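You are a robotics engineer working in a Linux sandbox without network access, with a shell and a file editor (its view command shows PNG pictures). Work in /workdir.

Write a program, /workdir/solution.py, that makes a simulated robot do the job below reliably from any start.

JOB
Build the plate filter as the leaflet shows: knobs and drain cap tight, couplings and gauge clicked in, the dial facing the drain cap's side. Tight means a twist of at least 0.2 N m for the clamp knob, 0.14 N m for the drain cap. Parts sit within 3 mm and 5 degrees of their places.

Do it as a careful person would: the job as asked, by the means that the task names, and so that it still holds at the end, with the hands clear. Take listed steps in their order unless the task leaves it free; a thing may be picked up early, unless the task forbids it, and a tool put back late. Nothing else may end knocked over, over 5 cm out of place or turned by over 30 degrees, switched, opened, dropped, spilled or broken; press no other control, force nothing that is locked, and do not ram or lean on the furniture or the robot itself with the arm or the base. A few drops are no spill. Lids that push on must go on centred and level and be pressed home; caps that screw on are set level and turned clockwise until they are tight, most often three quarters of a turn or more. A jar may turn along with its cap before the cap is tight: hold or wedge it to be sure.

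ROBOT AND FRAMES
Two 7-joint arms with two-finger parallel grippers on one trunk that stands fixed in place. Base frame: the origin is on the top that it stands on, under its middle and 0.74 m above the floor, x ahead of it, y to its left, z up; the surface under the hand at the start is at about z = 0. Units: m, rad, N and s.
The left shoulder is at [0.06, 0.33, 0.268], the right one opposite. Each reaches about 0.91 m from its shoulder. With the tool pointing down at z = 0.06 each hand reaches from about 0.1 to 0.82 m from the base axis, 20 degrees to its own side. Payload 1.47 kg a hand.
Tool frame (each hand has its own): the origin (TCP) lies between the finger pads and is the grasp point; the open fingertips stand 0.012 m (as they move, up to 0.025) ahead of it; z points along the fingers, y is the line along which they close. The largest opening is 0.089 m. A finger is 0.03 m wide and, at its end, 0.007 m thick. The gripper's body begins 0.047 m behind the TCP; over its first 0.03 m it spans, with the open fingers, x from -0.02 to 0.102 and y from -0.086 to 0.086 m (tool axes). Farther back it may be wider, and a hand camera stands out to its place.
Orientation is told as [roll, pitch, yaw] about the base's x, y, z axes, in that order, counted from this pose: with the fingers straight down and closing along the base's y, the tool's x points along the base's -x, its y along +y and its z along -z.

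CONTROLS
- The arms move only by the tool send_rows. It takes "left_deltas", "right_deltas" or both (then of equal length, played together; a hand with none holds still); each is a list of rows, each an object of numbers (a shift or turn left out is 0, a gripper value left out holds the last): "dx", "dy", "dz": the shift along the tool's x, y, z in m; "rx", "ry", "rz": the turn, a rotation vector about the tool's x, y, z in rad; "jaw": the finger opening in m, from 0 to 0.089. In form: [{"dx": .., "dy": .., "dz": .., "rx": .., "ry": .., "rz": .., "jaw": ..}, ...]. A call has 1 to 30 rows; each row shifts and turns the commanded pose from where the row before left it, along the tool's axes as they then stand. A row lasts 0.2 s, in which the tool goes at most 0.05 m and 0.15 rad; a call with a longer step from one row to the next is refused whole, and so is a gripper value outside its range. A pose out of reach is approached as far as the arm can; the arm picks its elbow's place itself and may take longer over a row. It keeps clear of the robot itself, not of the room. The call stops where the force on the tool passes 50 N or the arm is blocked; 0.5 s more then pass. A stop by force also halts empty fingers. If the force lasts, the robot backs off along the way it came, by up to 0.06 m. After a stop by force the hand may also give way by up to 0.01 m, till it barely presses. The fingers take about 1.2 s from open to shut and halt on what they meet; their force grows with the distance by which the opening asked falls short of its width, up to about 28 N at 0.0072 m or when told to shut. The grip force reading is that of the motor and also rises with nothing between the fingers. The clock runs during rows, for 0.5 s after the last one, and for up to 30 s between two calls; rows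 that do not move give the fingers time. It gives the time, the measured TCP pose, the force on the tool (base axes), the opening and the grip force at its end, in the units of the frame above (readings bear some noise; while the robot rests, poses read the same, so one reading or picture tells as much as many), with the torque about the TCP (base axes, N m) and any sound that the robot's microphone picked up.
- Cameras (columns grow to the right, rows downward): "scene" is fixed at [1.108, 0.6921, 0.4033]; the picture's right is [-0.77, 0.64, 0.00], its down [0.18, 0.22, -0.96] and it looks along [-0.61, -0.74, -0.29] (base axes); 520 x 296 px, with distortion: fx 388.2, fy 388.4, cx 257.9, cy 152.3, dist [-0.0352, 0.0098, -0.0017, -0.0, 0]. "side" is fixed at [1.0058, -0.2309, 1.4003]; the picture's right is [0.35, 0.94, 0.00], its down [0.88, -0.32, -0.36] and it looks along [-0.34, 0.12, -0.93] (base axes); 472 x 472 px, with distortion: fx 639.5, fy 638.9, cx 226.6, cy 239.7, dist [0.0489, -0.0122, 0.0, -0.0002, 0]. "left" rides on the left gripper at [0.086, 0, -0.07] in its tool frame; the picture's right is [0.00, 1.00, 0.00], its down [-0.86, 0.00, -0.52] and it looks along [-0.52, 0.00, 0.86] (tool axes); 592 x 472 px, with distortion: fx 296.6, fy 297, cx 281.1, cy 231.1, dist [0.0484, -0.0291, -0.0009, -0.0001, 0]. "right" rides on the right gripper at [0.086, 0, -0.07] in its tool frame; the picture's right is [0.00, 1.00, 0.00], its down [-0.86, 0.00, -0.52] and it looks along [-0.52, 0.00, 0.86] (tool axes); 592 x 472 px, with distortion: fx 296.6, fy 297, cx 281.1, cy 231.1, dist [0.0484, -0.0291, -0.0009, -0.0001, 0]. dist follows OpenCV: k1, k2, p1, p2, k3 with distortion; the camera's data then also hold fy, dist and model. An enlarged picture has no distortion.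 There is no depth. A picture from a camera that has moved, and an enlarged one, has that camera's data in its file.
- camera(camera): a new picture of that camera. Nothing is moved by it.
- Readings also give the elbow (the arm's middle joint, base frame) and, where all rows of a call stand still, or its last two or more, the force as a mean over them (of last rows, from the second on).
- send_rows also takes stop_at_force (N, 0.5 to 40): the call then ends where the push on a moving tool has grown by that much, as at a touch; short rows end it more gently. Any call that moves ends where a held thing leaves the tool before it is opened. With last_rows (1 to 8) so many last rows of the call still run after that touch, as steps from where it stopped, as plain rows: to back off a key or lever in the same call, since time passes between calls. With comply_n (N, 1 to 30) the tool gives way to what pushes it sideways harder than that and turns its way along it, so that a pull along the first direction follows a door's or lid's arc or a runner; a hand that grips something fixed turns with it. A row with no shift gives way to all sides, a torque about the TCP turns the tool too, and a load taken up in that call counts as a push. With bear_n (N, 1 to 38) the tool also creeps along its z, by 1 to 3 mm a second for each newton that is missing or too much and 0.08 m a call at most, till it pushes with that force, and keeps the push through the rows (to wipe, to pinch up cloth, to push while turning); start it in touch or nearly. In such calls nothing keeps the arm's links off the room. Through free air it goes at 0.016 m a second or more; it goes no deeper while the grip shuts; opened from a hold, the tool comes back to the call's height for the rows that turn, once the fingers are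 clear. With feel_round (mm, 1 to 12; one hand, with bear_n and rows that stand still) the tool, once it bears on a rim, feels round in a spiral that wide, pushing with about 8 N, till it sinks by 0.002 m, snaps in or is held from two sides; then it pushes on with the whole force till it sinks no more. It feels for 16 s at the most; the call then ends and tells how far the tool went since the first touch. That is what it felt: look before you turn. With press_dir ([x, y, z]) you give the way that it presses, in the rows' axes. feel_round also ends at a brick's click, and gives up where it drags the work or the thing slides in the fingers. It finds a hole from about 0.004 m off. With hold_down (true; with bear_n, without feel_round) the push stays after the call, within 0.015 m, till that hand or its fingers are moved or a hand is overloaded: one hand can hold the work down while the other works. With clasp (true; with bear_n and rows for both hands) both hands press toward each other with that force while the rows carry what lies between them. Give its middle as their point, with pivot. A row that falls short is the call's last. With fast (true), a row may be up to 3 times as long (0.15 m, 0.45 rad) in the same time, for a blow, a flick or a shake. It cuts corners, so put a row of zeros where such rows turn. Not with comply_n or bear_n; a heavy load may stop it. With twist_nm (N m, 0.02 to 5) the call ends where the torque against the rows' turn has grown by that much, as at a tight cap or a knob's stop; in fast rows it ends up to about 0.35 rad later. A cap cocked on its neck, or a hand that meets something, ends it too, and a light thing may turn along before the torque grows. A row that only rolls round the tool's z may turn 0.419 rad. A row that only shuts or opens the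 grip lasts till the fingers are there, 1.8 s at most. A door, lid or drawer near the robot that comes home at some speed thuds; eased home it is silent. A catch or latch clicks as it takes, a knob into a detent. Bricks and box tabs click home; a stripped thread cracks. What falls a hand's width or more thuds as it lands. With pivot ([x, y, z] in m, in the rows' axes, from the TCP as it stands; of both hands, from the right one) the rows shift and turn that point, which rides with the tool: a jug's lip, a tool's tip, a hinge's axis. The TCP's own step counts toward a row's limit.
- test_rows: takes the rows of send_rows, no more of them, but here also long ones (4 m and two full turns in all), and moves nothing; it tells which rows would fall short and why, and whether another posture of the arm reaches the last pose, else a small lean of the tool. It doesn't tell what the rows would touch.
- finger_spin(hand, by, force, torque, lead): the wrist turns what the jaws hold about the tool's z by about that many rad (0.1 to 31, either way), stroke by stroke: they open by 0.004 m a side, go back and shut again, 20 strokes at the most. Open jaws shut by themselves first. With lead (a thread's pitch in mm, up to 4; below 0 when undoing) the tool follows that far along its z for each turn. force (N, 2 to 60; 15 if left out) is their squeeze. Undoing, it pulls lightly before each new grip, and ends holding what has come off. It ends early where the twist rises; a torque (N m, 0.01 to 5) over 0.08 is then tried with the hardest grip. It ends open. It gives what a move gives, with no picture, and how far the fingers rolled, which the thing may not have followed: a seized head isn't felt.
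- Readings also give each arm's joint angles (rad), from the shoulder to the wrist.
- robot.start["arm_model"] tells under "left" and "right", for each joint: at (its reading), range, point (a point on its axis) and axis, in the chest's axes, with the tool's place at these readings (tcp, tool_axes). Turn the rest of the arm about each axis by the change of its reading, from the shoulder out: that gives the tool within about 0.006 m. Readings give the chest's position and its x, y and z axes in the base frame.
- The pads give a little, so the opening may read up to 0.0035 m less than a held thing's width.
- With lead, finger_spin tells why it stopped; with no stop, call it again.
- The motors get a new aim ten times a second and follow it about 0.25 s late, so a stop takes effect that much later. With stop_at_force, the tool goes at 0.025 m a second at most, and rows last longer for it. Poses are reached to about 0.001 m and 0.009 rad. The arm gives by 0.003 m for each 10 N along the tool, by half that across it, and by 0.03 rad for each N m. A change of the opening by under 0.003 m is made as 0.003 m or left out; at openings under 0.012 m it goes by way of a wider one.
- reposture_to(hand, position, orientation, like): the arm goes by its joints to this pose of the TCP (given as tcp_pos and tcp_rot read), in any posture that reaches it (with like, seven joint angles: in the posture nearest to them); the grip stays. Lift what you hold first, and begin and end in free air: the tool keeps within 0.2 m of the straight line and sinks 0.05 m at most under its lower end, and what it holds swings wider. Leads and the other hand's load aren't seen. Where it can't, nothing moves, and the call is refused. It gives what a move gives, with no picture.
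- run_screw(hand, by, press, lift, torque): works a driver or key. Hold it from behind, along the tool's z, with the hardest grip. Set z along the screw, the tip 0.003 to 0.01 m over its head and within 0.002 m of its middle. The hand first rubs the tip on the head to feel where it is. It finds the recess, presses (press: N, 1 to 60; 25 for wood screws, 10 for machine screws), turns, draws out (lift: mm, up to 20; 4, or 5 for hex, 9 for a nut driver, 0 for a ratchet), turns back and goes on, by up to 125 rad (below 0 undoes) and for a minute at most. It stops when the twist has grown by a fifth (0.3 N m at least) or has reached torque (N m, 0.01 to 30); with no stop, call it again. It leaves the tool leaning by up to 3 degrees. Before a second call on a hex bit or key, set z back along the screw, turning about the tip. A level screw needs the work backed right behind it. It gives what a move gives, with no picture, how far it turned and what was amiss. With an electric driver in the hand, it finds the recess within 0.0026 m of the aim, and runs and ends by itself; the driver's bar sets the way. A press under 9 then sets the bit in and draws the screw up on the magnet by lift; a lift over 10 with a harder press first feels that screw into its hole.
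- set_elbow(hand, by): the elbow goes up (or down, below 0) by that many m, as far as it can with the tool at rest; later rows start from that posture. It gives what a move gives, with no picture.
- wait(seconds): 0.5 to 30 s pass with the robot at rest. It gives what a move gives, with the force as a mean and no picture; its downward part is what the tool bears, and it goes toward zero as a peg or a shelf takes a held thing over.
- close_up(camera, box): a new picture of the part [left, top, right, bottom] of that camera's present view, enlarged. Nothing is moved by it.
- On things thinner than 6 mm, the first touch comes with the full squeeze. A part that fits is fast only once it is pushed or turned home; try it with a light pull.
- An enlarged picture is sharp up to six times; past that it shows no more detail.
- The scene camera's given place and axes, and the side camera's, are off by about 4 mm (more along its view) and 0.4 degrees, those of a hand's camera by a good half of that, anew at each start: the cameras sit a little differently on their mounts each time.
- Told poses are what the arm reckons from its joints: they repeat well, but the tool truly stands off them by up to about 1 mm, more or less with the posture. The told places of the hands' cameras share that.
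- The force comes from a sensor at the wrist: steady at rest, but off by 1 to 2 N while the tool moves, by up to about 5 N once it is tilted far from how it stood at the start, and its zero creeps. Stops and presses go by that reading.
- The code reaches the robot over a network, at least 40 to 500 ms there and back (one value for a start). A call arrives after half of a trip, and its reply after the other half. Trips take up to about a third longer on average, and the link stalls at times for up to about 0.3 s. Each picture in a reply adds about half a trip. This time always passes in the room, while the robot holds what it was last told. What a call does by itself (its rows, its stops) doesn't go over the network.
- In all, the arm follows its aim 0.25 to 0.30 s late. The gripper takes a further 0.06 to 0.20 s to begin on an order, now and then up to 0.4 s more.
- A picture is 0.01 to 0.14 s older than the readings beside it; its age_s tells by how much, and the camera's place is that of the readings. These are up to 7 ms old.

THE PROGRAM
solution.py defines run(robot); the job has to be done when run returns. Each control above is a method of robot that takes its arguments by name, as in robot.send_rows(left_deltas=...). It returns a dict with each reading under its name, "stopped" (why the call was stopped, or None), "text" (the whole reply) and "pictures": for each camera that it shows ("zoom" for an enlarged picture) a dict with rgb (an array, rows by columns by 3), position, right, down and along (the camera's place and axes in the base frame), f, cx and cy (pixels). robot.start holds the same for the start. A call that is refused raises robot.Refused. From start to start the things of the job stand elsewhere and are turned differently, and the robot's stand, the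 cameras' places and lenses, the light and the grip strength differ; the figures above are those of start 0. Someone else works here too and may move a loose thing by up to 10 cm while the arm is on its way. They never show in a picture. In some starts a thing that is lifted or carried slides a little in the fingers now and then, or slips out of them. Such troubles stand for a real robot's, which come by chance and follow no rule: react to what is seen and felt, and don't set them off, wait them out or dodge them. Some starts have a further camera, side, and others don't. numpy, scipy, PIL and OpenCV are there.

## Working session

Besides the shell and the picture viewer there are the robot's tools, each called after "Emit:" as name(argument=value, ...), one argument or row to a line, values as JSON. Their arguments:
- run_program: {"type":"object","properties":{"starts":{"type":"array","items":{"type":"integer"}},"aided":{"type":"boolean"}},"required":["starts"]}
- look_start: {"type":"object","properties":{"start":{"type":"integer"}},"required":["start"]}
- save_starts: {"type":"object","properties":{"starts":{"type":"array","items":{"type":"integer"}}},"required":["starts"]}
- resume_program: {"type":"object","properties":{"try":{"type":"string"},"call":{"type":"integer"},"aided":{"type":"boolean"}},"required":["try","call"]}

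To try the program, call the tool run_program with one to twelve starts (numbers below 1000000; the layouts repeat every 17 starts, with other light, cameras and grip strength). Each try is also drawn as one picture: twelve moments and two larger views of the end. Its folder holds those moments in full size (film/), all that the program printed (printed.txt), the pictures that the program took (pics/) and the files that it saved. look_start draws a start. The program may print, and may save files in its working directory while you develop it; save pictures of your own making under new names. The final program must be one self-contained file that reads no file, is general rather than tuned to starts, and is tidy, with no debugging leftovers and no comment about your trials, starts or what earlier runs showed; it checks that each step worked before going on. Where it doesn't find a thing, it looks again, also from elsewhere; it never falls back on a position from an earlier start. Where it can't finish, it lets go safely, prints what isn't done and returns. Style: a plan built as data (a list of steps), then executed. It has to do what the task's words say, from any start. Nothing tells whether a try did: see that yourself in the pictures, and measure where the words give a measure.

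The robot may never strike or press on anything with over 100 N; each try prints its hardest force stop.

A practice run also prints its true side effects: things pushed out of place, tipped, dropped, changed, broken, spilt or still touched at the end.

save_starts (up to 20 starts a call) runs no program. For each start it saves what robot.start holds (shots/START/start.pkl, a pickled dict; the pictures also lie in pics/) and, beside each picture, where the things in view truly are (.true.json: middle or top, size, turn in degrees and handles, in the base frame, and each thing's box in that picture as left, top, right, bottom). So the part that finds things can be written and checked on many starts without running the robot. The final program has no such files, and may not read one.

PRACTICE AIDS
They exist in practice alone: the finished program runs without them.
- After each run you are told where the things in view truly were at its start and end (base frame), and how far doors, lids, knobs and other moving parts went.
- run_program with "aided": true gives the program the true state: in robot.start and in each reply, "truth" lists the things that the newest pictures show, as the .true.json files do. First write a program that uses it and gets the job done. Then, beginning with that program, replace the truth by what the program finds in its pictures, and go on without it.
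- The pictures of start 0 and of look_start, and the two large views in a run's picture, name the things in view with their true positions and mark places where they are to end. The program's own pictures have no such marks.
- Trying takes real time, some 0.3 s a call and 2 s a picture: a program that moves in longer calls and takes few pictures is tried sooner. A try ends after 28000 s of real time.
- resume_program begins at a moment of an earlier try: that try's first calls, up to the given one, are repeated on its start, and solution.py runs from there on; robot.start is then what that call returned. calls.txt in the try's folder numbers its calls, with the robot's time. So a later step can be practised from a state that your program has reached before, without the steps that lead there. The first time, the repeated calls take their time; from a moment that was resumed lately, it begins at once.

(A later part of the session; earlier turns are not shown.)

```bash
cd /workdir && cat src/e_arm.py src/g_bench.py
```

```text
# ---------------------------------------------------------------- an arm with its hand and camera

DOWN = np.diag([-1.0, 1.0, -1.0])
OPEN = 0.089
CAMERA = np.array([0.0857, 0.0, -0.0704])
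MOUNT = frame(axes_from(np.array([-0.5171, 0, 0.8559]), -X - 0.6042 * Z), CAMERA)
SIGHT = unit(np.array([-0.34, 0.0, 0.94]))      # a line of sight that passes between and above the fingers
WRIST, WRIST_OFFSET = np.array([0.0, 0.0, -0.247]), 0.076
ROLL_LIMIT = 2.75
ELBOW_ON_TOP = -0.15        # the third joint's angle that keeps the upper arm well off the leaflet
ROW_NAMES = ("dx", "dy", "dz", "rx", "ry", "rz")


class Trouble(Exception):
    """Something did not go as planned."""


class Hopeless(Trouble):
    """Trying again would not help."""


class Astray(Trouble):
    """Something near the hand is not where it was thought to be."""


class Slipped(Astray):
    """A part has left the fingers."""


def trouble_with(action, *arguments):
    """Do something. Gives the trouble that it ran into, if any."""
    try:
        action(*arguments)
    except Trouble as trouble:
        return trouble
    return None


def tool_axes(yaw, lean=(0, 0, 0)):
    """The tool pointing down with its camera toward a heading, then leant by a rotation vector."""
    return turn(lean) @ turn(Z * (yaw + np.pi)) @ DOWN


def yaw_and_lean(R):
    upright = swing(R[:, 2], -Z)
    x = upright @ R[:, 0]
    return np.arctan2(x[1], x[0]), -rotvec_of(upright)


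def looking_at(point, R, distance):
    """The tool's pose that has a point in the clear part of its camera's view."""
    return frame(R, point - R @ (CAMERA + SIGHT * distance))


def apart(a, b):
    """The distance and the angle between two poses."""
    step = inverse(a) @ b
    return np.linalg.norm(step[:3, 3]), np.linalg.norm(rotvec_of(step[:3, :3]))


def row_between(a, b):
    step = inverse(a) @ b
    return dict(zip(ROW_NAMES, map(float, (*step[:3, 3], *rotvec_of(step[:3, :3])))))


class Arm:
    def __init__(self, robot, side):
        self.robot, self.side = robot, side
        self.sign = 1 if side == "left" else -1
        model = robot.start["arm_model"][side]
        self.shoulder = np.array(robot.start["chest position"]) + model["point"][0]
        self.swing_sign, self.roll_sign = np.sign([model["axis"][0][2], np.dot(model["axis"][6], model["tool_axes"][2])])
        self.mount_error, self.gains, self.lens = np.eye(4), 1.0, robot.start["pictures"][side]
        self.parking = frame(tool_axes(-self.sign * 0.6), (0.33, self.sign * 0.47, 0.37))
        self.load = None        # the Part in the fingers, with its pose in the tool's frame
        self.jaw, self.shunned = OPEN, []
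        self.read(robot.start)
        self.aim = self.pose

    def read(self, reply):
        def reading(name):
            return np.array(reply[f"{self.side}_{name}"], float)
        self.pose = frame(Rotation.from_euler("xyz", reading("tcp_rot")).as_matrix() @ DOWN, reading("tcp_pos"))
        self.force, self.twist, self.opening = reading("ft_force"), reading("ft_torque")[2], float(reading("width"))
        self.joints, self.elbow, self.reply = reading("joint angles"), reading("elbow"), reply
        self.roll = self.roll_sign * self.joints[6]
        x, y, _ = self.forearm(self.pose)[1] @ self.pose[:3, :3]
        self.roll_bias = self.roll + np.arctan2(y, x)

    def call(self, control, **arguments):
        try:
            self.read(getattr(self.robot, control)(**arguments))
        except self.robot.Refused as refusal:
            raise Trouble(f"the {self.side} arm can't do that: {refusal}") from refusal
        self.aim = self.pose

    def send(self, rows, **options):
        """Play rows. Gives False if the call ended early."""
        self.call("send_rows", **{f"{self.side}_deltas": rows}, **options)
        self.jaw = rows[-1].get("jaw", self.jaw)
        if self.load and ("left the tool" in (self.reply["stopped"] or "") or self.opening < self.jaw + MM):
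            raise Slipped(f"the {self.load.kind.name} slipped out of the fingers")
        return not self.reply["stopped"]

    def forearm(self, pose):
        """Roughly where the forearm ends at a pose of the tool, and the way it points."""
        wrist, along = apply(pose, WRIST), pose[:3, 2]
        way = wrist - self.shoulder
        for _ in range(2):
            end = wrist - WRIST_OFFSET * unit(way - along * (way @ along))
            span = end - self.shoulder
            bend = np.sqrt(max(0.33 ** 2 - span @ span / 4, 0.002))
            way = unit(0.55 * span - bend * unit(np.cross(span, np.cross(Z + 0.2 * self.sign * Y, span))))
        return end, way

    def roll_at(self, pose, way=None):
        """The angle of the last joint at a pose; close to the present one, its reading is the guide."""
        x, y, _ = (self.forearm(pose)[1] if way is None else way) @ pose[:3, :3]
        close = np.linalg.norm(pose[:3, 3] - self.pose[:3, 3]) < 0.17 and pose[:3, 2] @ self.pose[:3, 2] > 0.85
        return wrapped(close * self.roll_bias - np.arctan2(y, x))

    def strain(self, pose):
        """How awkward a pose is for this arm: about 1 near a limit, infinite beyond it."""
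        lean = np.arccos(np.clip(-pose[2, 2], -1, 1))
        if lean > 1.36:
            return np.inf
        end, way = self.forearm(pose)
        stretch, roll, straight = np.linalg.norm(end - self.shoulder), abs(self.roll_at(pose, way)), way @ pose[:3, 2]
        if not 0.2 < stretch < 0.638 or roll > 2.9 or straight > 0.97:
            return np.inf
        excess = np.maximum([(stretch - 0.56) / 0.07, (roll - 2.1) / 0.6, (straight - 0.8) / 0.13], 0)
        failures = sum(np.all(np.less(apart(pose, other), (0.03, 0.2))) for other in self.shunned)
        return float(excess @ excess + 0.3 * lean ** 2 + 0.2 * stretch + failures)

    def between(self, a, b, shift, angle):
        """Poses from a to b in steps of at most this size; the hand turns the way round that its wrist allows."""
        (yaw_a, lean_a), (yaw_b, lean_b) = yaw_and_lean(a[:3, :3]), yaw_and_lean(b[:3, :3])
        spin, way = yaw_b - yaw_a, b[:3, 3] - a[:3, 3]
        near = np.linalg.norm(way[:2]) < 0.1 and apart(a, b)[1] < 0.3
        wanted = 0.0 if near else self.roll_at(a) - self.roll_at(b)
        spin += 2 * np.pi * np.round((wanted - spin) / (2 * np.pi))
        turned = np.hypot(spin, 1.4 * np.linalg.norm(lean_b - lean_a))
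        count = int(np.ceil(max(np.linalg.norm(way) / shift, turned / angle, 1e-3)))
        return [frame(tool_axes(yaw_a + t * spin, lean_a + t * (lean_b - lean_a)), a[:3, 3] + t * way)
                for t in np.arange(1, count + 1) / count]

    def path(self, stops, shift, angle, pause=0):
        """The poses of a way through these stops, resting at each corner for so many rows."""
        poses = [self.aim]
        for stop in stops:
            if max(apart(poses[-1], stop)) > 1e-5:
                poses += [poses[-1]] * pause * (len(poses) > 1) + self.between(poses[-1], stop, shift, angle)
        return poses

    def can_follow(self, stops):
        """Whether the robot says that it reaches all along these stops."""
        paths = (self.path(stops, 1.0, angle) for angle in (0.4, 0.6, 0.9, 1.4, 2.5))
        poses = next(path for path in paths if len(path) <= 31)
        rows = [row_between(a, b) for a, b in itertools.pairwise(poses)]
        try:
            return not rows or "fall short" not in self.robot.test_rows(**{f"{self.side}_deltas": rows})["text"]
        except self.robot.Refused:
            return False

    def move(self, *stops, jaw=None, shift=0.045, angle=0.135, pause=0, roaming=False, **options):
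        """Go through these poses, if roaming in short legs that mind the elbow. Gives False if a force ended the move early."""
        poses = self.path(stops, shift, angle, pause)
        while len(poses) > 1:
            leg = poses[:31]
            if roaming:
                leg = list(itertools.takewhile(
                    lambda pose: angle_between(pose[:3, 2], poses[0][:3, 2]) < 0.5 and apart(pose, poses[0])[1] < 1.7, leg))
            rows = [row_between(a, b) | ({} if jaw is None else {"jaw": float(jaw)}) for a, b in itertools.pairwise(leg)]
            if not self.send(rows, **options):
                return False
            self.expect(leg[-1])
            if roaming:
                self.straighten()
            poses = poses[len(rows):]
        return True

    def expect(self, pose):
        """Note that the arm was told to hold this pose, unless it stays away from it even when given time."""
        def arrived():
            return np.all(np.less(apart(pose, self.pose), (1.7 * MM, 0.02)))
        if not arrived():
            self.call("wait", seconds=0.5)
        if arrived():
            self.aim = pose

    def is_at(self, pose):
        return np.all(np.less(apart(self.pose, pose), (5 * MM, 0.05)))

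    def parked(self):
        return apart(self.pose, self.parking)[0] < 0.03

    def settle(self, pose, finely=False):
        """Trim away what the arm misses a pose by; finely, by the place that the camera tells."""
        for _ in range(3):
            if np.all(np.less(apart(pose, self.pose), (0.3 * MM, 0.006) if finely else (0.8 * MM, 0.008))):
                break
            self.aim = self.pose
            self.move(pose)
            if finely:
                self.look(pose[:3, 3], 0.05)

    def reposture(self, pose, like=None):
        """Go by the joints, into the posture nearest to the one given or else into one with the elbow on top."""
        angles = Rotation.from_matrix(pose[:3, :3] @ DOWN).as_euler("xyz")
        if like is None:
            swing_angle = self.swing_sign * np.arctan2(*(apply(pose, WRIST) - self.shoulder)[1::-1])
            like = (swing_angle, 0, ELBOW_ON_TOP, 1.9, 0, 1.3, self.roll_sign * self.roll_at(pose))
        self.call("reposture_to", hand=self.side, position=pose[:3, 3].tolist(), orientation=angles.tolist(),
                  like=[float(q) for q in like])
        self.expect(pose)

    def straighten(self):
        """Bring the elbow back on top if rows have let it drift to one side, where the upper arm could meet the room."""
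        aim = self.aim
        if not 0.6 < abs(self.joints[2] - ELBOW_ON_TOP) < 1.7:
            return
        lifts = (raised(aim, max(height - aim[2, 3], 0)) for height in (0.25, 0.21, 0.17))
        high = next((pose for pose in lifts if self.strain(pose) < 3), None)
        if high is not None:
            self.move(high)
            drift = np.clip(self.joints[2] - ELBOW_ON_TOP, -0.8, 0.8)
            trouble_with(self.reposture, high, self.joints + 1.2 * drift * np.array([1, 0, -1, 0, 0, 0, 0]))
            self.move(aim)

    def set_jaw(self, opening):
        aim = self.aim
        self.send([{"jaw": float(np.clip(opening, 0, OPEN))}])
        self.aim = aim

    def carried(self, tool):
        """The load, if any, as a shape with its pose when the tool is at this pose."""
        return [(self.load.kind.shape, tool @ self.load.pose)] if self.load else []

    def height_over(self, pose):
        return self.pose[2, 3] - pose[2, 3]

    def picture(self, box):
        """An enlarged picture, taken at rest. Its camera's place tells the hand's pose more finely than the readings do."""
        for _ in range(3):
            zoom = self.robot.close_up(camera=self.side, box=[int(v) for v in box])["pictures"]["zoom"]
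            before, self.pose = self.pose, camera_pose(zoom) @ inverse(MOUNT)
            if apart(before, self.pose)[0] < 1.5 * MM:
                break
        return View(zoom, self.mount_error, self.pose, self.opening, self.gains)

    def look(self, point, radius):
        """An enlarged picture of a ball round a point."""
        lens, size = self.lens, np.array(self.lens["rgb"].shape[1::-1])
        *across, depth = apply(inverse(self.pose @ MOUNT), point)
        depth = max(depth, 0.02)
        middle = lens["f"] * np.array(across) / depth + (lens["cx"], lens["cy"])
        half = np.clip(lens["f"] * radius / depth, size[1] / 12, size[1] / 2) * size / size[1]
        middle = np.clip(middle, half, size - half)
        return self.picture([*(middle - half), *(middle + half)])

    def panorama(self):
        """Two enlarged pictures that together show all that lies above the fingers."""
        height, width = self.lens["rgb"].shape[:2]
        return [self.picture([left, 0, left + 0.575 * width, 0.575 * height]) for left in (0, 0.425 * width)]


# ---------------------------------------------------------------- the bench: what is where, and getting about

CLEARANCE = 12 * MM
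STANDING = np.array([1.5 * MM, 1.5 * MM, 0.4 * MM, 0.001, 0.001, 0.02])
SURE = 0.5


def overhead(yaw, lean=0.35):
    """The tool's axes with its camera toward a heading; the default lean makes the camera look straight down."""
    return tool_axes(yaw, lean * np.cross(-Z, heading(yaw)))


def eye_of(tool):
    return apply(tool, CAMERA)


class Bench:
    def __init__(self, robot):
        self.arms = [Arm(robot, "left"), Arm(robot, "right")]
        self.base = self.mat = self.leaflet = None
        self.loose, self.built, self.mistakes, self.lost = [], [], [], []

    def things(self, without=None):
        parts = [(p.kind.shape, p.pose) for p in self.loose + self.built if p is not without]
        return [(BASE, self.base), *parts]

    def clutter(self, without=None):
        boards = [self.leaflet] if self.leaflet is not None else [self.mat @ at(-140, y) for y in (-200, 200)]
        room = [(ROOM, self.mat), (MAT_SHAPE, self.mat)] + [(LEAFLET, board @ LEAFLET_LEAN) for board in boards]
        return Clutter(room + self.things(without))

    def set_base(self, pose):
        """Take note of where the base stands now; what is built on it goes along."""
        level = frame(axes_from(Z, pose[:3, 1]), (*pose[:2, 3], self.mat[2, 3]))
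        for part in self.built:
            part.pose = level @ inverse(self.base) @ part.pose
        self.base = level

    def built_at(self, kind, seat):
        """The part that has been put in a seat, if any."""
        place, within = apply(self.base, seat[:3, 3]), (0.01 if kind.family in ("plate", "pad") else 0.02)
        return next((p for p in self.built if p.kind is kind and np.linalg.norm(p.pose[:3, 3] - place) < within), None)

    # ---- moving

    def park(self, arm):
        if not arm.parked():
            self.travel(arm, arm.parking, OPEN)
        if abs(arm.joints[2] - ELBOW_ON_TOP) > 0.4:
            arm.reposture(arm.parking)

    def go(self, arm, goal, jaw=None):
        """Up, across and down to a pose, with the other arm out of the way."""
        for each in self.arms:
            if each is not arm or abs(arm.joints[2]) > 1.3 and not arm.load and apart(arm.pose, goal)[0] > 0.14:
                self.park(each)
        self.travel(arm, goal, jaw)

    def travel(self, arm, goal, jaw):
        clutter, opening = self.clutter(), max(arm.opening, jaw or 0)
        for height in np.arange(0.06, 0.42, 0.02):
            a, b = (raised(pose, max(height - pose[2, 3], 0)) for pose in (arm.aim, goal))
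            if all(clutter.gaps(arm, pose, opening, arm.load)[0] > CLEARANCE for pose in [a, *arm.between(a, b, 0.015, 0.15)]):
                break
        if jaw is not None and jaw > arm.opening and apart(a, arm.aim)[0] > 0.01:
            arm.move(a)
        if apart(arm.aim, goal)[0] > 0.06 or apart(arm.aim, goal)[1] > 0.4:
            if not arm.can_follow([a, b, goal]):
                arm.move(raised(a, max(0.3 - a[2, 3], 0)))
                a = b = raised(b, max(0.25 - b[2, 3], 0))
                if trouble := trouble_with(arm.reposture, b):
                    arm.shunned.append(goal)
                    raise trouble
        if arm.move(a, b, goal, jaw=jaw, pause=1, roaming=True) and not arm.is_at(goal):
            arm.move(goal)
        if not arm.is_at(goal):
            arm.shunned.append(goal)
            raise Trouble(f"the {arm.side} hand did not get to where it was sent")

    # ---- looking

    def viewpoints(self, arm, point, distance, near, without=None):
        """Clear poses from which an arm's camera sees a point, those most like another pose first."""
        clutter, hiding, yaw = self.clutter(), self.clutter(without), yaw_and_lean(near[:3, :3])[0]
        poses = [looking_at(point, overhead(yaw + spin, lean), distance + farther)
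                 for spin in spread(12) for lean in (0.35, 0, -0.3) for farther in (0, 0.06)]
        costs = [arm.strain(pose) + 0.3 * abs(arm.roll_at(pose) - arm.roll_at(near)) + 0.4 * apart(pose, near)[1]
                 + 5 * (np.linalg.norm(eye_of(pose) - point) - distance) for pose in poses]
        for k in np.argsort(costs):
            if np.isfinite(costs[k]) and clutter.gaps(arm, poses[k], OPEN, arm.load)[0] > CLEARANCE + 3 * MM:
                if hiding.in_sight(point, eye_of(poses[k])):
                    yield poses[k]

    def look_from(self, arm, pose, point, radius, without=None, jaw=OPEN):
        self.go(arm, pose, jaw)
        view = arm.look(point, radius)
        view.in_the_way = self.things(without)
        return view

    def look_twice(self, arm, point, radius, near, without=None, distance=0.17, jaw=OPEN):
        """Pictures of a place from two sides; the hand ends up turned much like a given pose."""
        poses = self.viewpoints(arm, point, distance, near, without)
        last = next(poses, None)
        if last is None:
            raise Trouble("no view of the place")
        aside = itertools.islice((p for p in poses if angle_between(eye_of(p) - point, eye_of(last) - point) > 0.45), 4)
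        first = sorted(aside, key=lambda pose: abs(arm.roll_at(pose) - arm.roll))[:1]
        return [self.look_from(arm, pose, point, radius, without, jaw) for pose in (*first, last)]

    def nearest_arm(self, point):
        return min(self.arms, key=lambda arm: flat_distance(arm.shoulder, point))

    def arm_for(self, point):
        """The arm that is at a place already, or else the nearest."""
        return next((arm for arm in self.arms if flat_distance(arm.pose[:3, 3], point) < 0.12), self.nearest_arm(point))

    # ---- finding the base and the parts

    def locate_base(self):
        arm, other = self.arms
        for each in self.arms:
            each.move(raised(each.aim, max(0.33 - each.aim[2, 3], 0)), jaw=OPEN)
        other.move(other.parking)
        height, width = arm.lens["rgb"].shape[:2]
        for x, y, yaw in ((0.53, 0.03, 0), (0.5, 0.03, -0.8), (0.45, -0.12, -0.4), (0.55, 0.2, 0), (0.4, 0.1, 0.5)):
            arm.move(looking_at(np.array([x, y, 0]), overhead(yaw), 0.41))
            views = [arm.picture([0.15 * width, 0, 0.85 * width, 0.7 * height]), *arm.panorama()]
            base, score = find_base(views)
            if score > SURE:
                self.base = self.mat = frame(axes_from(Z, base[:3, 1]), (*base[:2, 3], MAT_THICKNESS * MM))
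                return
        raise Trouble("the base is not to be seen")

    def recover_base(self, arm):
        """Find the base afresh, from farther off. Gives how it has moved."""
        before, middle = self.base, apply(self.base, (0.03, 0, 0.04))
        views = self.look_twice(arm, middle, 0.17, arm.pose, distance=0.28, jaw=None)
        for view in views:
            view.in_the_way = arm.carried(view.tool)
        fits = []
        for guess in (pose for pose in (before, find_base(views)[0]) if pose is not None):
            for view in views:
                view.in_the_way = arm.carried(view.tool) + [(p.kind.shape, guess @ inverse(before) @ p.pose) for p in self.built]
            fits.append(fit(BASE, guess, views, STANDING * (4, 4, 1, 1, 1, 3)))
        base, score = max(fits, key=lambda f: f[1])
        if score < SURE - 0.1:
            raise Trouble("the base is not to be seen")
        self.set_base(base)
        return self.base @ inverse(before)

    def calibrate(self, arm):
        """Learn how a hand's camera sits on its mount, from pictures of the base taken all round."""
        middle = apply(self.base, (0.02, 0, 0.04))
        ahead = np.arctan2(*(middle - arm.shoulder)[1::-1])
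        views = []
        for spin, leans in sorted(((-2.3, (0.6, 0.35)), (-1.2, (0, 0.35)), (0, (0.65, 0.35)), (1.2, (0, 0.35)), (2.3, (0.2, 0.35))),
                                  key=lambda look: -look[0] * np.sign(arm.roll or 1)):
            poses = [looking_at(middle, overhead(ahead + spin, lean), 0.28) for lean in leans]
            views += [self.look_from(arm, pose, middle, 0.115, jaw=OPEN) for pose in poses if arm.strain(pose) < 1.5][:1]
        if len(views) < 3:
            raise Trouble(f"the {arm.side} camera can't get round the base")
        for view in views:
            view.in_the_way = []
        trials = []
        for spin, shift in ((0, 0), (-0.012, 0), (0.012, 0), (0, 2.5 * MM), (0, -2.5 * MM)):
            for view in views:
                view.camera = view.told
            base, score = fit(BASE, shifted(spun(self.base, spin), X * shift), views, STANDING, COARSE, calibrate=True)
            trials.append((score, base, inverse(views[0].told) @ views[0].camera))
        score, base, mount_error = max(trials, key=lambda trial: trial[0])
        if score < SURE:
            raise Trouble(f"the {arm.side} camera gives no clear picture of the base")
        arm.mount_error, arm.gains = mount_error, mat_gains(views, self.mat)
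        self.set_base(base)
        self.mat = self.base

    def scan(self, arm, height=0.36, offset=0.0):
        """Pictures of an arm's side of the bench, taken from straight above."""
        places = [apply(self.mat, (0.03 + offset, y + offset, 0)) for y in np.linspace(-0.37, 0.41, 7)]
        views = []
        for place in sorted((p for p in places if self.nearest_arm(p) is arm), key=lambda p: arm.sign * p[1]):
            poses = [looking_at(place, overhead(yaw), height) for yaw in (-np.pi / 2, np.pi / 2)]
            pose = min(poses, key=lambda p: arm.strain(p) + 0.3 * abs(arm.roll_at(p) - arm.roll))
            self.go(arm, raised(pose, max(0.05 - self.clutter().gaps(arm, pose, OPEN)[0] - 0.02, 0) * 3), OPEN)
            views += arm.panorama()
        return views

    def survey(self):
        self.locate_base()
        views = []
        for arm in self.arms:
            self.calibrate(arm)
            views += self.scan(arm)
        self.leaflet = find_leaflet(views, self.mat)
        self.take_stock(views)
        if self.missing():
            self.take_stock([view for arm in self.arms[::-1] for view in self.scan(arm, 0.3, 0.04)])

    def missing(self):
        return [kind for kind in KINDS.values() if sum(p.kind is kind for p in self.loose + self.built) < kind.count]

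    def take_stock(self, views):
        """Look in these pictures for the parts whose places aren't known."""
        for view in views:
            view.in_the_way = [(BASE, self.base)] + [(p.kind.shape, p.pose) for p in self.built]
        for part in find_parts(views, self.missing(), self.base, self.leaflet, self.loose + self.built):
            doubted = any(p.kind is part.kind and flat_distance(p.middle, part.middle) < 0.01 and part.score < p.score + 0.1
                          for p in self.mistakes)
            if part.kind in self.missing() and not doubted:
                self.loose.append(part)

    def search_round(self, place):
        """Look for what is missing about the place where it was last known to be."""
        arm, place = self.nearest_arm(place), np.array([*place[:2], self.mat[2, 3]])
        views, eyes = [], []
        for pose in self.viewpoints(arm, place + Z * 0.05, 0.27, arm.pose):
            if all(np.linalg.norm(eye_of(pose) - eye) > 0.13 for eye in eyes):
                self.go(arm, pose, OPEN)
                views += arm.panorama()
                eyes.append(eye_of(pose))
            if len(eyes) == 3:
                break
        self.take_stock(views)

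    def stock_of(self, kind):
        """The loose parts of a kind, after a search for any that are lost."""
        while self.lost:
            self.search_round(self.lost.pop())
        for height, offset in ((0.33, 0.0), (0.27, -0.04)):
            if not any(p.kind is kind for p in self.loose):
                self.take_stock([view for arm in self.arms for view in self.scan(arm, height, offset)])
        parts = [p for p in self.loose if p.kind is kind]
        if not parts:
            raise Hopeless(f"no {kind.name} is to be seen")
        return parts

    def examine(self, arm, part, near, jaw):
        """Measure a loose part from close by. Gives False, and forgets it, if it isn't there."""
        kind = part.kind
        views = self.look_twice(arm, part.middle, kind.shape.reach + 0.02, near, part, jaw=jaw)
        level = apply(part.pose, kind.shape.skin)[:, 2].min()
        guesses = (part.pose, recognise(kind, part.middle, views, level, 0.014).pose)
        seen = polished(max((measure(kind, guess, views) for guess in guesses), key=lambda p: p.score), views)
        if seen.score < SURE:
            self.loose.remove(part)
            self.mistakes.append(part)
            self.lost.append(part.middle)
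            return False
        part.pose, part.score = levelled(seen.pose), seen.score
        return True
```

```bash
cd /workdir && cat src/h_routes.py src/i_carry.py
```

```text
# ---------------------------------------------------------------- choosing how a part gets to its place

LET_GO_ABOVE = {"pad": 2.6 * MM, "coupling": 6 * MM, "gauge": 4 * MM}      # the fingers needn't fit lower than this
DETOUR_COST = 2.0


@dataclass(eq=False)
class Route:
    """One hand takes a part up and puts it down: in its seat, or else on the mat."""
    part: Part
    pick: Hold
    put: Hold
    seat: np.ndarray
    final: bool
    cost: float


def pick_hold(clutter, arm, grip, kind, pose):
    return best_hold(clutter, arm, grip, pose, spins_of(kind, pose), (WIDE, NARROW))


def seat_hold(clutter, arm, grip, kind, seat, picked_at):
    """The hold that puts a part in its seat: a knob with room left to turn it, the gauge facing the right way."""
    def bias(spin):
        if kind.family == "knob":
            return 0.5 * abs(arm.roll_at(spun(seat, spin) @ grip.tool) + 2.0)
        return 2 * (kind.family == "gauge") * angle_between(heading(spin), heading(picked_at))
    spins = spread(24) if kind.family in ("knob", "gauge") else SPINS[kind.family]
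    return best_hold(clutter, arm, grip, raised(seat, LET_GO_ABOVE.get(kind.family, 0)), picked_at + spins, (NARROW,), bias)


def direct_route(bench, part, seat, arms):
    kind, clutter, best = part.kind, bench.clutter(part), None
    for grip, arm in itertools.product(sorted(GRIPS[kind.family], key=lambda g: g.cost), arms):
        bound = best.cost - 0.3 if best else np.inf
        if grip.cost > bound:
            break
        pick = pick_hold(clutter, arm, grip, kind, squared_up(kind, part.pose))
        put = pick and grip.cost + pick.cost < bound and seat_hold(clutter, arm, grip, kind, seat, pick.spin)
        if put and (not best or grip.cost + pick.cost + put.cost < best.cost):
            best = Route(part, pick, put, seat, True, grip.cost + pick.cost + put.cost)
    return best


def free_spots(bench, clutter, kind):
    """Places on the mat with room for a part, well apart; first those that both arms reach with ease."""
    grid = itertools.product(range(MAT[0] + 35, MAT[1] - 34, 12), range(MAT[2] + 35, MAT[3] - 34, 12), [0])
    grid = apply(bench.mat, np.array(list(grid)) * MM)
    grid = grid[clutter.distance(grid + Z * 4 * MM) > 3 * MM]
    standing = clutter.cloud[clutter.cloud[:, 2] > bench.mat[2, 3] + 2 * MM]
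    room = KDTree(standing[:, :2]).query(grid[:, :2])[0] - kind.shape.reach
    stretch = np.max([np.linalg.norm(grid - arm.shoulder, axis=1) for arm in bench.arms], axis=0)
    spots = []
    for k in np.argsort(stretch - 4 * np.minimum(room, 0.03)):
        if room[k] > 5 * MM and all(flat_distance(grid[k], spot) > 0.045 for spot in spots):
            spots.append(grid[k])
    return spots


def lying_at(kind, R, spot):
    pose = resting(kind, R, spot, spot[2] + 0.5 * MM)
    return squared_up(kind, shifted(pose, (spot - apply(pose, kind.shape.middle)) * (1, 1, 0)))


def best_few(holds, count):
    """The best few holds of each arm, with the hand leant in as many ways as there are."""
    chosen = {}
    for hold in sorted(filter(None, holds), key=lambda hold: hold.cost + hold.grip.cost):
        chosen.setdefault(hold.arm, {}).setdefault(tuple(hold.grip.tool[:3, 0].round(2)), hold)
    return [hold for ways in chosen.values() for hold in list(ways.values())[:count]]


def onward_holds(bench, clutter, kind, seat, spot):
    """Holds that lead on from the mat: to the seat, or at a higher cost to standing upright on a spot."""
    facing = np.pi * (kind.family == "gauge")
    seating = best_few((seat_hold(clutter, arm, g, kind, seat, facing)
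                        for arm in bench.arms for g in GRIPS[kind.family] if g.cost < 1.2), 2)
    upright = lying_at(kind, np.eye(3), spot)
    righting = best_few((best_hold(clutter, arm, g, upright, SPINS[kind.family], (NARROW,))
                         for arm in bench.arms for g in SPARE_GRIPS.get(kind.family, []) if kind.family in ("knob", "cap")), 2)
    return seating + [replace(hold, cost=hold.cost + 2 * DETOUR_COST) for hold in righting]


def detour(bench, part, seat, arms):
    """A route to a spot on the mat from which the part can go on."""
    kind, clutter = part.kind, bench.clutter(part)
    usable, spots = GRIPS[kind.family] + SPARE_GRIPS.get(kind.family, []), free_spots(bench, clutter, kind)[:14]
    firsts = best_few((pick_hold(clutter, arm, g, kind, squared_up(kind, part.pose)) for arm in arms for g in usable), 5)
    if not firsts or not spots:
        return None
    lasts, best = onward_holds(bench, clutter, kind, seat, spots[0]), None
    for tried, spot in enumerate(spots):
        for pose in (lying_at(kind, R, spot) for R in rests(kind)):
            if tilt_of(pose) > tilt_of(part.pose) + 0.6 and kind.family not in ("coupling", "gauge"):
                continue
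            onward = ((last, pick_hold(clutter, last.arm, last.grip, kind, pose)) for last in lasts
                      if not best or last.cost + last.grip.cost < best.cost - 0.5)
            rest = min((last.cost + last.grip.cost + pick.cost for last, pick in onward if pick), default=np.inf)
            for pick in firsts:
                cost = rest + pick.cost + pick.grip.cost
                if cost < (best.cost - 0.2 if best else np.inf):
                    put = best_hold(clutter, pick.arm, pick.grip, pose, spins_of(kind, pose), (NARROW,))
                    if put and (not best or cost + put.cost < best.cost):
                        best = Route(part, pick, put, pose, False, cost + put.cost)
        if best and best.cost < 3 + 2 * tried:
            break
    return best


def best_route(bench, parts, seat, arms):
    """The easiest way for one of these parts toward a seat, or None."""
    routes = [route for part in parts if (route := direct_route(bench, part, seat, arms))]
    if min((route.cost for route in routes), default=np.inf) > DETOUR_COST + 2:
        routes += [route for part in parts if (route := detour(bench, part, seat, arms))]
    return min(routes, key=lambda route: route.cost + DETOUR_COST * (not route.final), default=None)


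# ---------------------------------------------------------------- carrying a part to its seat

SQUEEZE = {"pad": 4 * MM}
SHORT = {"plate": 1.8 * MM, "head": 2 * MM, "pad": 6.5 * MM, "knob": 1.5 * MM, "cap": 2.5 * MM,
         "coupling": PLUG * MM - 5 * MM, "gauge": PLUG * MM - 5 * MM}     # a part that gets this near its seat is in it
IN_HAND = np.array([1.5 * MM, 0.7 * MM, 1.0 * MM, 0.01, 0.05, 0.03])
NUDGES = [0 * X] + [radius * heading(angle) for radius in (0.7 * MM, 1.3 * MM) for angle in np.radians([0, 180, 120, 300, 60, 240])]
TOUCH = 3.5


def reach_down(bench, arm, tool, opening, above=0.035):
    """Bring the open fingers down to a pose, feeling for anything in their way."""
    bench.go(arm, raised(tool, above), opening)
    arm.settle(raised(tool, above))
    for _ in range(2):
        if arm.move(tool, shift=4 * MM, stop_at_force=TOUCH + 1) or arm.height_over(tool) < 1.5 * MM:
            return
    arm.shunned.append(tool)
    raise Astray("something is in the fingers' way")


def withdraw(arm, opening, by=0.035):
    arm.load = None
    arm.set_jaw(opening)
    arm.move(raised(arm.aim, by), shift=12 * MM)


def take(bench, part, hold):
    arm, width = hold.arm, hold.grip.width
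    reach_down(bench, arm, hold.tool, hold.opening)
    arm.set_jaw(width - SQUEEZE.get(part.kind.family, 7.5 * MM))
    if not -3 * MM < arm.opening - width < 3.5 * MM:
        arm.shunned.append(hold.tool)
        raise Trouble(f"the fingers missed the {part.kind.name}")
    held = inverse(arm.pose) @ squared_up(part.kind, part.pose)
    bench.loose.remove(part)
    arm.load = Part(part.kind, shifted(held, -Y * (inverse(arm.pose) @ hold.tool)[1, 3]))
    arm.move(raised(arm.aim, 0.03), shift=10 * MM)


def check_load(bench, arm):
    """Measure how the load sits in the fingers now: it may slide and pivot, and the gauge may roll on its rim."""
    kind, pose = arm.load.kind, arm.pose @ arm.load.pose
    view = arm.look(apply(pose, kind.shape.middle), kind.shape.reach + 0.008)
    view.in_the_way = bench.things()
    axes, rolls = axes_from(pose[:3, 2], arm.pose[:3, 1]), kind.family == "gauge"
    slack = IN_HAND * (1, 1, 1, 1 + 9 * rolls, 1, 1)
    best = fit(kind.shape, pose, [view], slack, COARSE[1 - rolls:], axes)
    for shift, pivot in itertools.product((0, 4 * MM, -4 * MM), (0, 0.2, -0.2)) if best[1] < SURE + 0.08 else ():
        guess = arm.pose @ frame(turn(Y * pivot), X * shift) @ arm.load.pose
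        trial = fit(kind.shape, guess, [view], 2 * slack, COARSE, axes)
        if trial[1] > best[1] + 0.07:
            best = trial
    if best[1] > SURE - 0.1:
        arm.load.pose = inverse(arm.pose) @ best[0]


def check_base(bench, arm, place):
    """Measure the base from here, or the head if the place is on it. Gives how that differs from what was known."""
    head = next((p for p in bench.built if p.kind.family == "head" and flat_distance(p.middle, place) < 0.02), None)
    shape, known = (head.kind.shape, head.pose) if head else (BASE, bench.base)
    view = arm.look(place, 0.07 if head else 0.1)
    view.in_the_way = bench.things(head)[1:] + arm.carried(arm.pose)
    seen, score = fit(shape, known, [view], STANDING, COARSE[1:])
    if score < SURE - 0.1:
        return bench.recover_base(arm)
    change = seen @ inverse(known)
    bench.set_base(change @ bench.base)
    return change


def lower(arm, tool, short):
    """Lower the load gently; where it catches, try again a hair to one side. Gives whether it got there."""
    for nudge in NUDGES:
        goal = shifted(tool, nudge - Z * 0.5 * MM)
        if nudge.any():
            arm.move(raised(goal, arm.height_over(goal) + 1.2 * MM), shift=2 * MM)
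        arm.move(goal, shift=3 * MM, stop_at_force=TOUCH)
        if arm.height_over(tool) < short:
            return True
    return False


def feel_in(arm, tool, short):
    """Lower the load onto the rim of its seat and feel round till it sinks in. Gives whether it did."""
    arm.move(tool, shift=3 * MM, stop_at_force=TOUCH)
    if arm.height_over(tool) > short:
        arm.send([{"dz": 0.0}], bear_n=9, feel_round=3, press_dir=(-Z @ arm.pose[:3, :3]).tolist())
    return arm.height_over(tool) < short


def put_down(bench, route):
    """Line the load up over its seat by eye and lower it there. The fingers stay shut."""
    arm, kind = route.put.arm, route.part.kind
    seat = spun(route.seat, route.put.spin - route.pick.spin)
    on_rods = route.final and kind.family in ("plate", "head")
    above = bench.base[2, 3] + (ROD_TOP + 8) * MM - seat[2, 3] if on_rods else 0.022
    bench.go(arm, raised(spun(route.seat, route.put.spin) @ route.put.grip.tool, above))
    for _ in range(3):
        check_load(bench, arm)
        if route.final:
            seat = check_base(bench, arm, seat[:3, 3]) @ seat
        tool = seat @ inverse(arm.load.pose)
        if apart(tool, route.put.tool)[1] > 0.1 and bench.clutter().gaps(arm, tool, route.put.opening)[0] < 0:
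            raise Trouble(f"the {kind.name} has turned in the fingers")
        if apart(raised(tool, above), arm.pose)[0] > 0.01:
            bench.go(arm, raised(tool, above))
            continue
        arm.settle(raised(tool, above), finely=route.final)
        way_in = feel_in if route.final and kind.family in ("knob", "cap", "coupling", "gauge") else lower
        if way_in(arm, tool, SHORT[kind.family] if route.final else 4 * MM):
            return
        arm.move(raised(arm.aim, above - arm.height_over(tool)), shift=8 * MM)
    raise Trouble(f"the {kind.name} would not go down into place")


def let_go(arm, parts, width):
    part = Part(arm.load.kind, arm.pose @ arm.load.pose)
    parts.append(part)
    withdraw(arm, width + NARROW)
    return part


def off_seat(kind, pose, seat):
    """How far a part is from its seat: across, in height and in tilt."""
    return flat_distance(pose[:3, 3], seat[:3, 3]), pose[2, 3] - seat[2, 3], tilt_of(pose)


def sight(bench, arm, part, twice=False):
    """Measure a part on the filter."""
    point, radius, slack = part.middle, part.kind.shape.reach + 0.012, LOOSE * (0.3, 0.3, 0.3, 0.2, 0.2, 1)
    if twice:
        views = bench.look_twice(arm, point, radius, arm.pose, part)
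    else:
        pose = next(bench.viewpoints(arm, point, 0.17, arm.pose, part), arm.pose)
        views = [bench.look_from(arm, pose, point, radius, part)]
    return measure(part.kind, part.pose, views, COARSE, slack), views


def is_seated(seen, seat):
    across, height, tilt = off_seat(seen.kind, seen.pose, seat)
    if seen.kind.family in ("coupling", "gauge"):
        return seen.score > SURE - 0.1 and across < 5 * MM and height < SHORT["gauge"] + 2 * MM and tilt < 0.3
    return seen.score > SURE - 0.1 and across < 3.2 * MM and abs(height) < 2.4 * MM and tilt < 0.05 + 0.07 * (seen.kind.family == "cap")


def confirm_seated(bench, arm, part, seat):
    """See that a part that was let go of lies in its seat. If not, it counts as loose again."""
    for twice in (False, True):
        seen, views = sight(bench, arm, part, twice)
        if is_seated(seen, seat):
            part.pose = seen.pose
            return
    bench.built.remove(part)
    seen = max(seen, recognise(part.kind, part.middle, views, seat[2, 3], 0.012), key=lambda p: p.score)
    if seen.score > SURE:
        bench.loose.append(seen)
    else:
        bench.lost.append(part.middle)
    raise Trouble(f"the {part.kind.name} did not stay in its seat")


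def in_seat(bench, kind, seat):
    """The part in a seat, if any. One that has gone missing may have dropped into it, or onto it."""
    if bench.built_at(kind, seat) is None and kind in bench.missing():
        pose = bench.base @ seat
        seen, views = sight(bench, bench.arm_for(pose[:3, 3]), Part(kind, pose), twice=True)
        seen = max(seen, recognise(kind, seen.middle, views, pose[2, 3], 0.012), key=lambda p: p.score)
        if seen.score > SURE + 0.1 and seen.pose[2, 3] > pose[2, 3] - 2.4 * MM:
            (bench.built if is_seated(seen, pose) else bench.loose).append(seen)
    return bench.built_at(kind, seat)


def choose_route(bench, kind, seat):
    """The way for a part of this kind, planned anew once the part has been seen from close by."""
    for _ in range(5):
        parts = bench.stock_of(kind)
        route = best_route(bench, parts, seat, bench.arms)
        part = route.part if route else min(parts, key=lambda p: p.score)
        arm = route.pick.arm if route else bench.nearest_arm(part.middle)
        if bench.examine(arm, part, route.pick.tool if route else arm.pose, max(route.pick.opening if route else 0, 0.05)):
            if route := best_route(bench, [part], seat, [arm]):
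                return route
    raise Trouble(f"there is no clear way to take the {kind.name} to its place")


def bring(bench, kind, seat):
    """Get a part into its seat, by way of the mat if need be. Gives the route, with the part still held."""
    for _ in range(5):
        route = choose_route(bench, kind, bench.base @ seat)
        take(bench, route.part, route.pick)
        put_down(bench, route)
        if route.final:
            return route
        let_go(route.put.arm, bench.loose, route.put.grip.width)
    raise Trouble(f"the {kind.name} won't lie so that it can be fitted")


def fit_part(bench, kind, seat):
    """Lay a part in its seat and see that it stays there."""
    part = in_seat(bench, kind, seat)
    arm = bench.arm_for(apply(bench.base, seat[:3, 3]))
    if part is None:
        put = bring(bench, kind, seat).put
        arm, part = put.arm, let_go(put.arm, bench.built, put.grip.width)
    confirm_seated(bench, arm, part, bench.base @ seat)


def seated(bench, kind, seat):
    """The part in a seat; if it has come out, it is fitted again."""
    if bench.built_at(kind, seat) is None:
        fit_part(bench, kind, seat)
    return bench.built_at(kind, seat)


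def lay_aside(bench, arm):
    """Put the load down on a free spot of the mat, turned as it would rest there."""
    kind, clutter = arm.load.kind, bench.clutter()
    now = arm.pose @ arm.load.pose
    hold = Grip(inverse(arm.load.pose), arm.opening, 0)
    for spot in free_spots(bench, clutter, kind):
        for R in sorted(rests(kind), key=lambda R: np.linalg.norm(rotvec_of(R.T @ now[:3, :3]))):
            pose = lying_at(kind, R, spot)
            put = best_hold(clutter, arm, hold, pose, spins_of(kind, pose), (NARROW,))
            if put and put.cost < 2.5:
                bench.go(arm, raised(put.tool, 0.022))
                arm.move(raised(put.tool, -2 * MM), shift=3 * MM, stop_at_force=TOUCH)
                let_go(arm, bench.loose, arm.opening)
                return
    raise Trouble(f"there is no room to put the {kind.name} down")


def clear_hands(bench, trouble):
    """After trouble: get the hands up and empty, and note where things may have gone astray."""
    for arm in (arm for arm in bench.arms if not arm.parked()):
        if arm.load and not isinstance(trouble, Slipped):
            try:
                lay_aside(bench, arm)
                continue
            except Slipped:
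                pass
            except Trouble:
                arm.move(raised(arm.aim, -arm.aim[2, 3]), shift=5 * MM, stop_at_force=TOUCH)
        if arm.load or isinstance(trouble, Astray):
            bench.lost.append(arm.pose[:3, 3])
        withdraw(arm, max(arm.opening, arm.jaw + 7.5 * MM) + NARROW)
```

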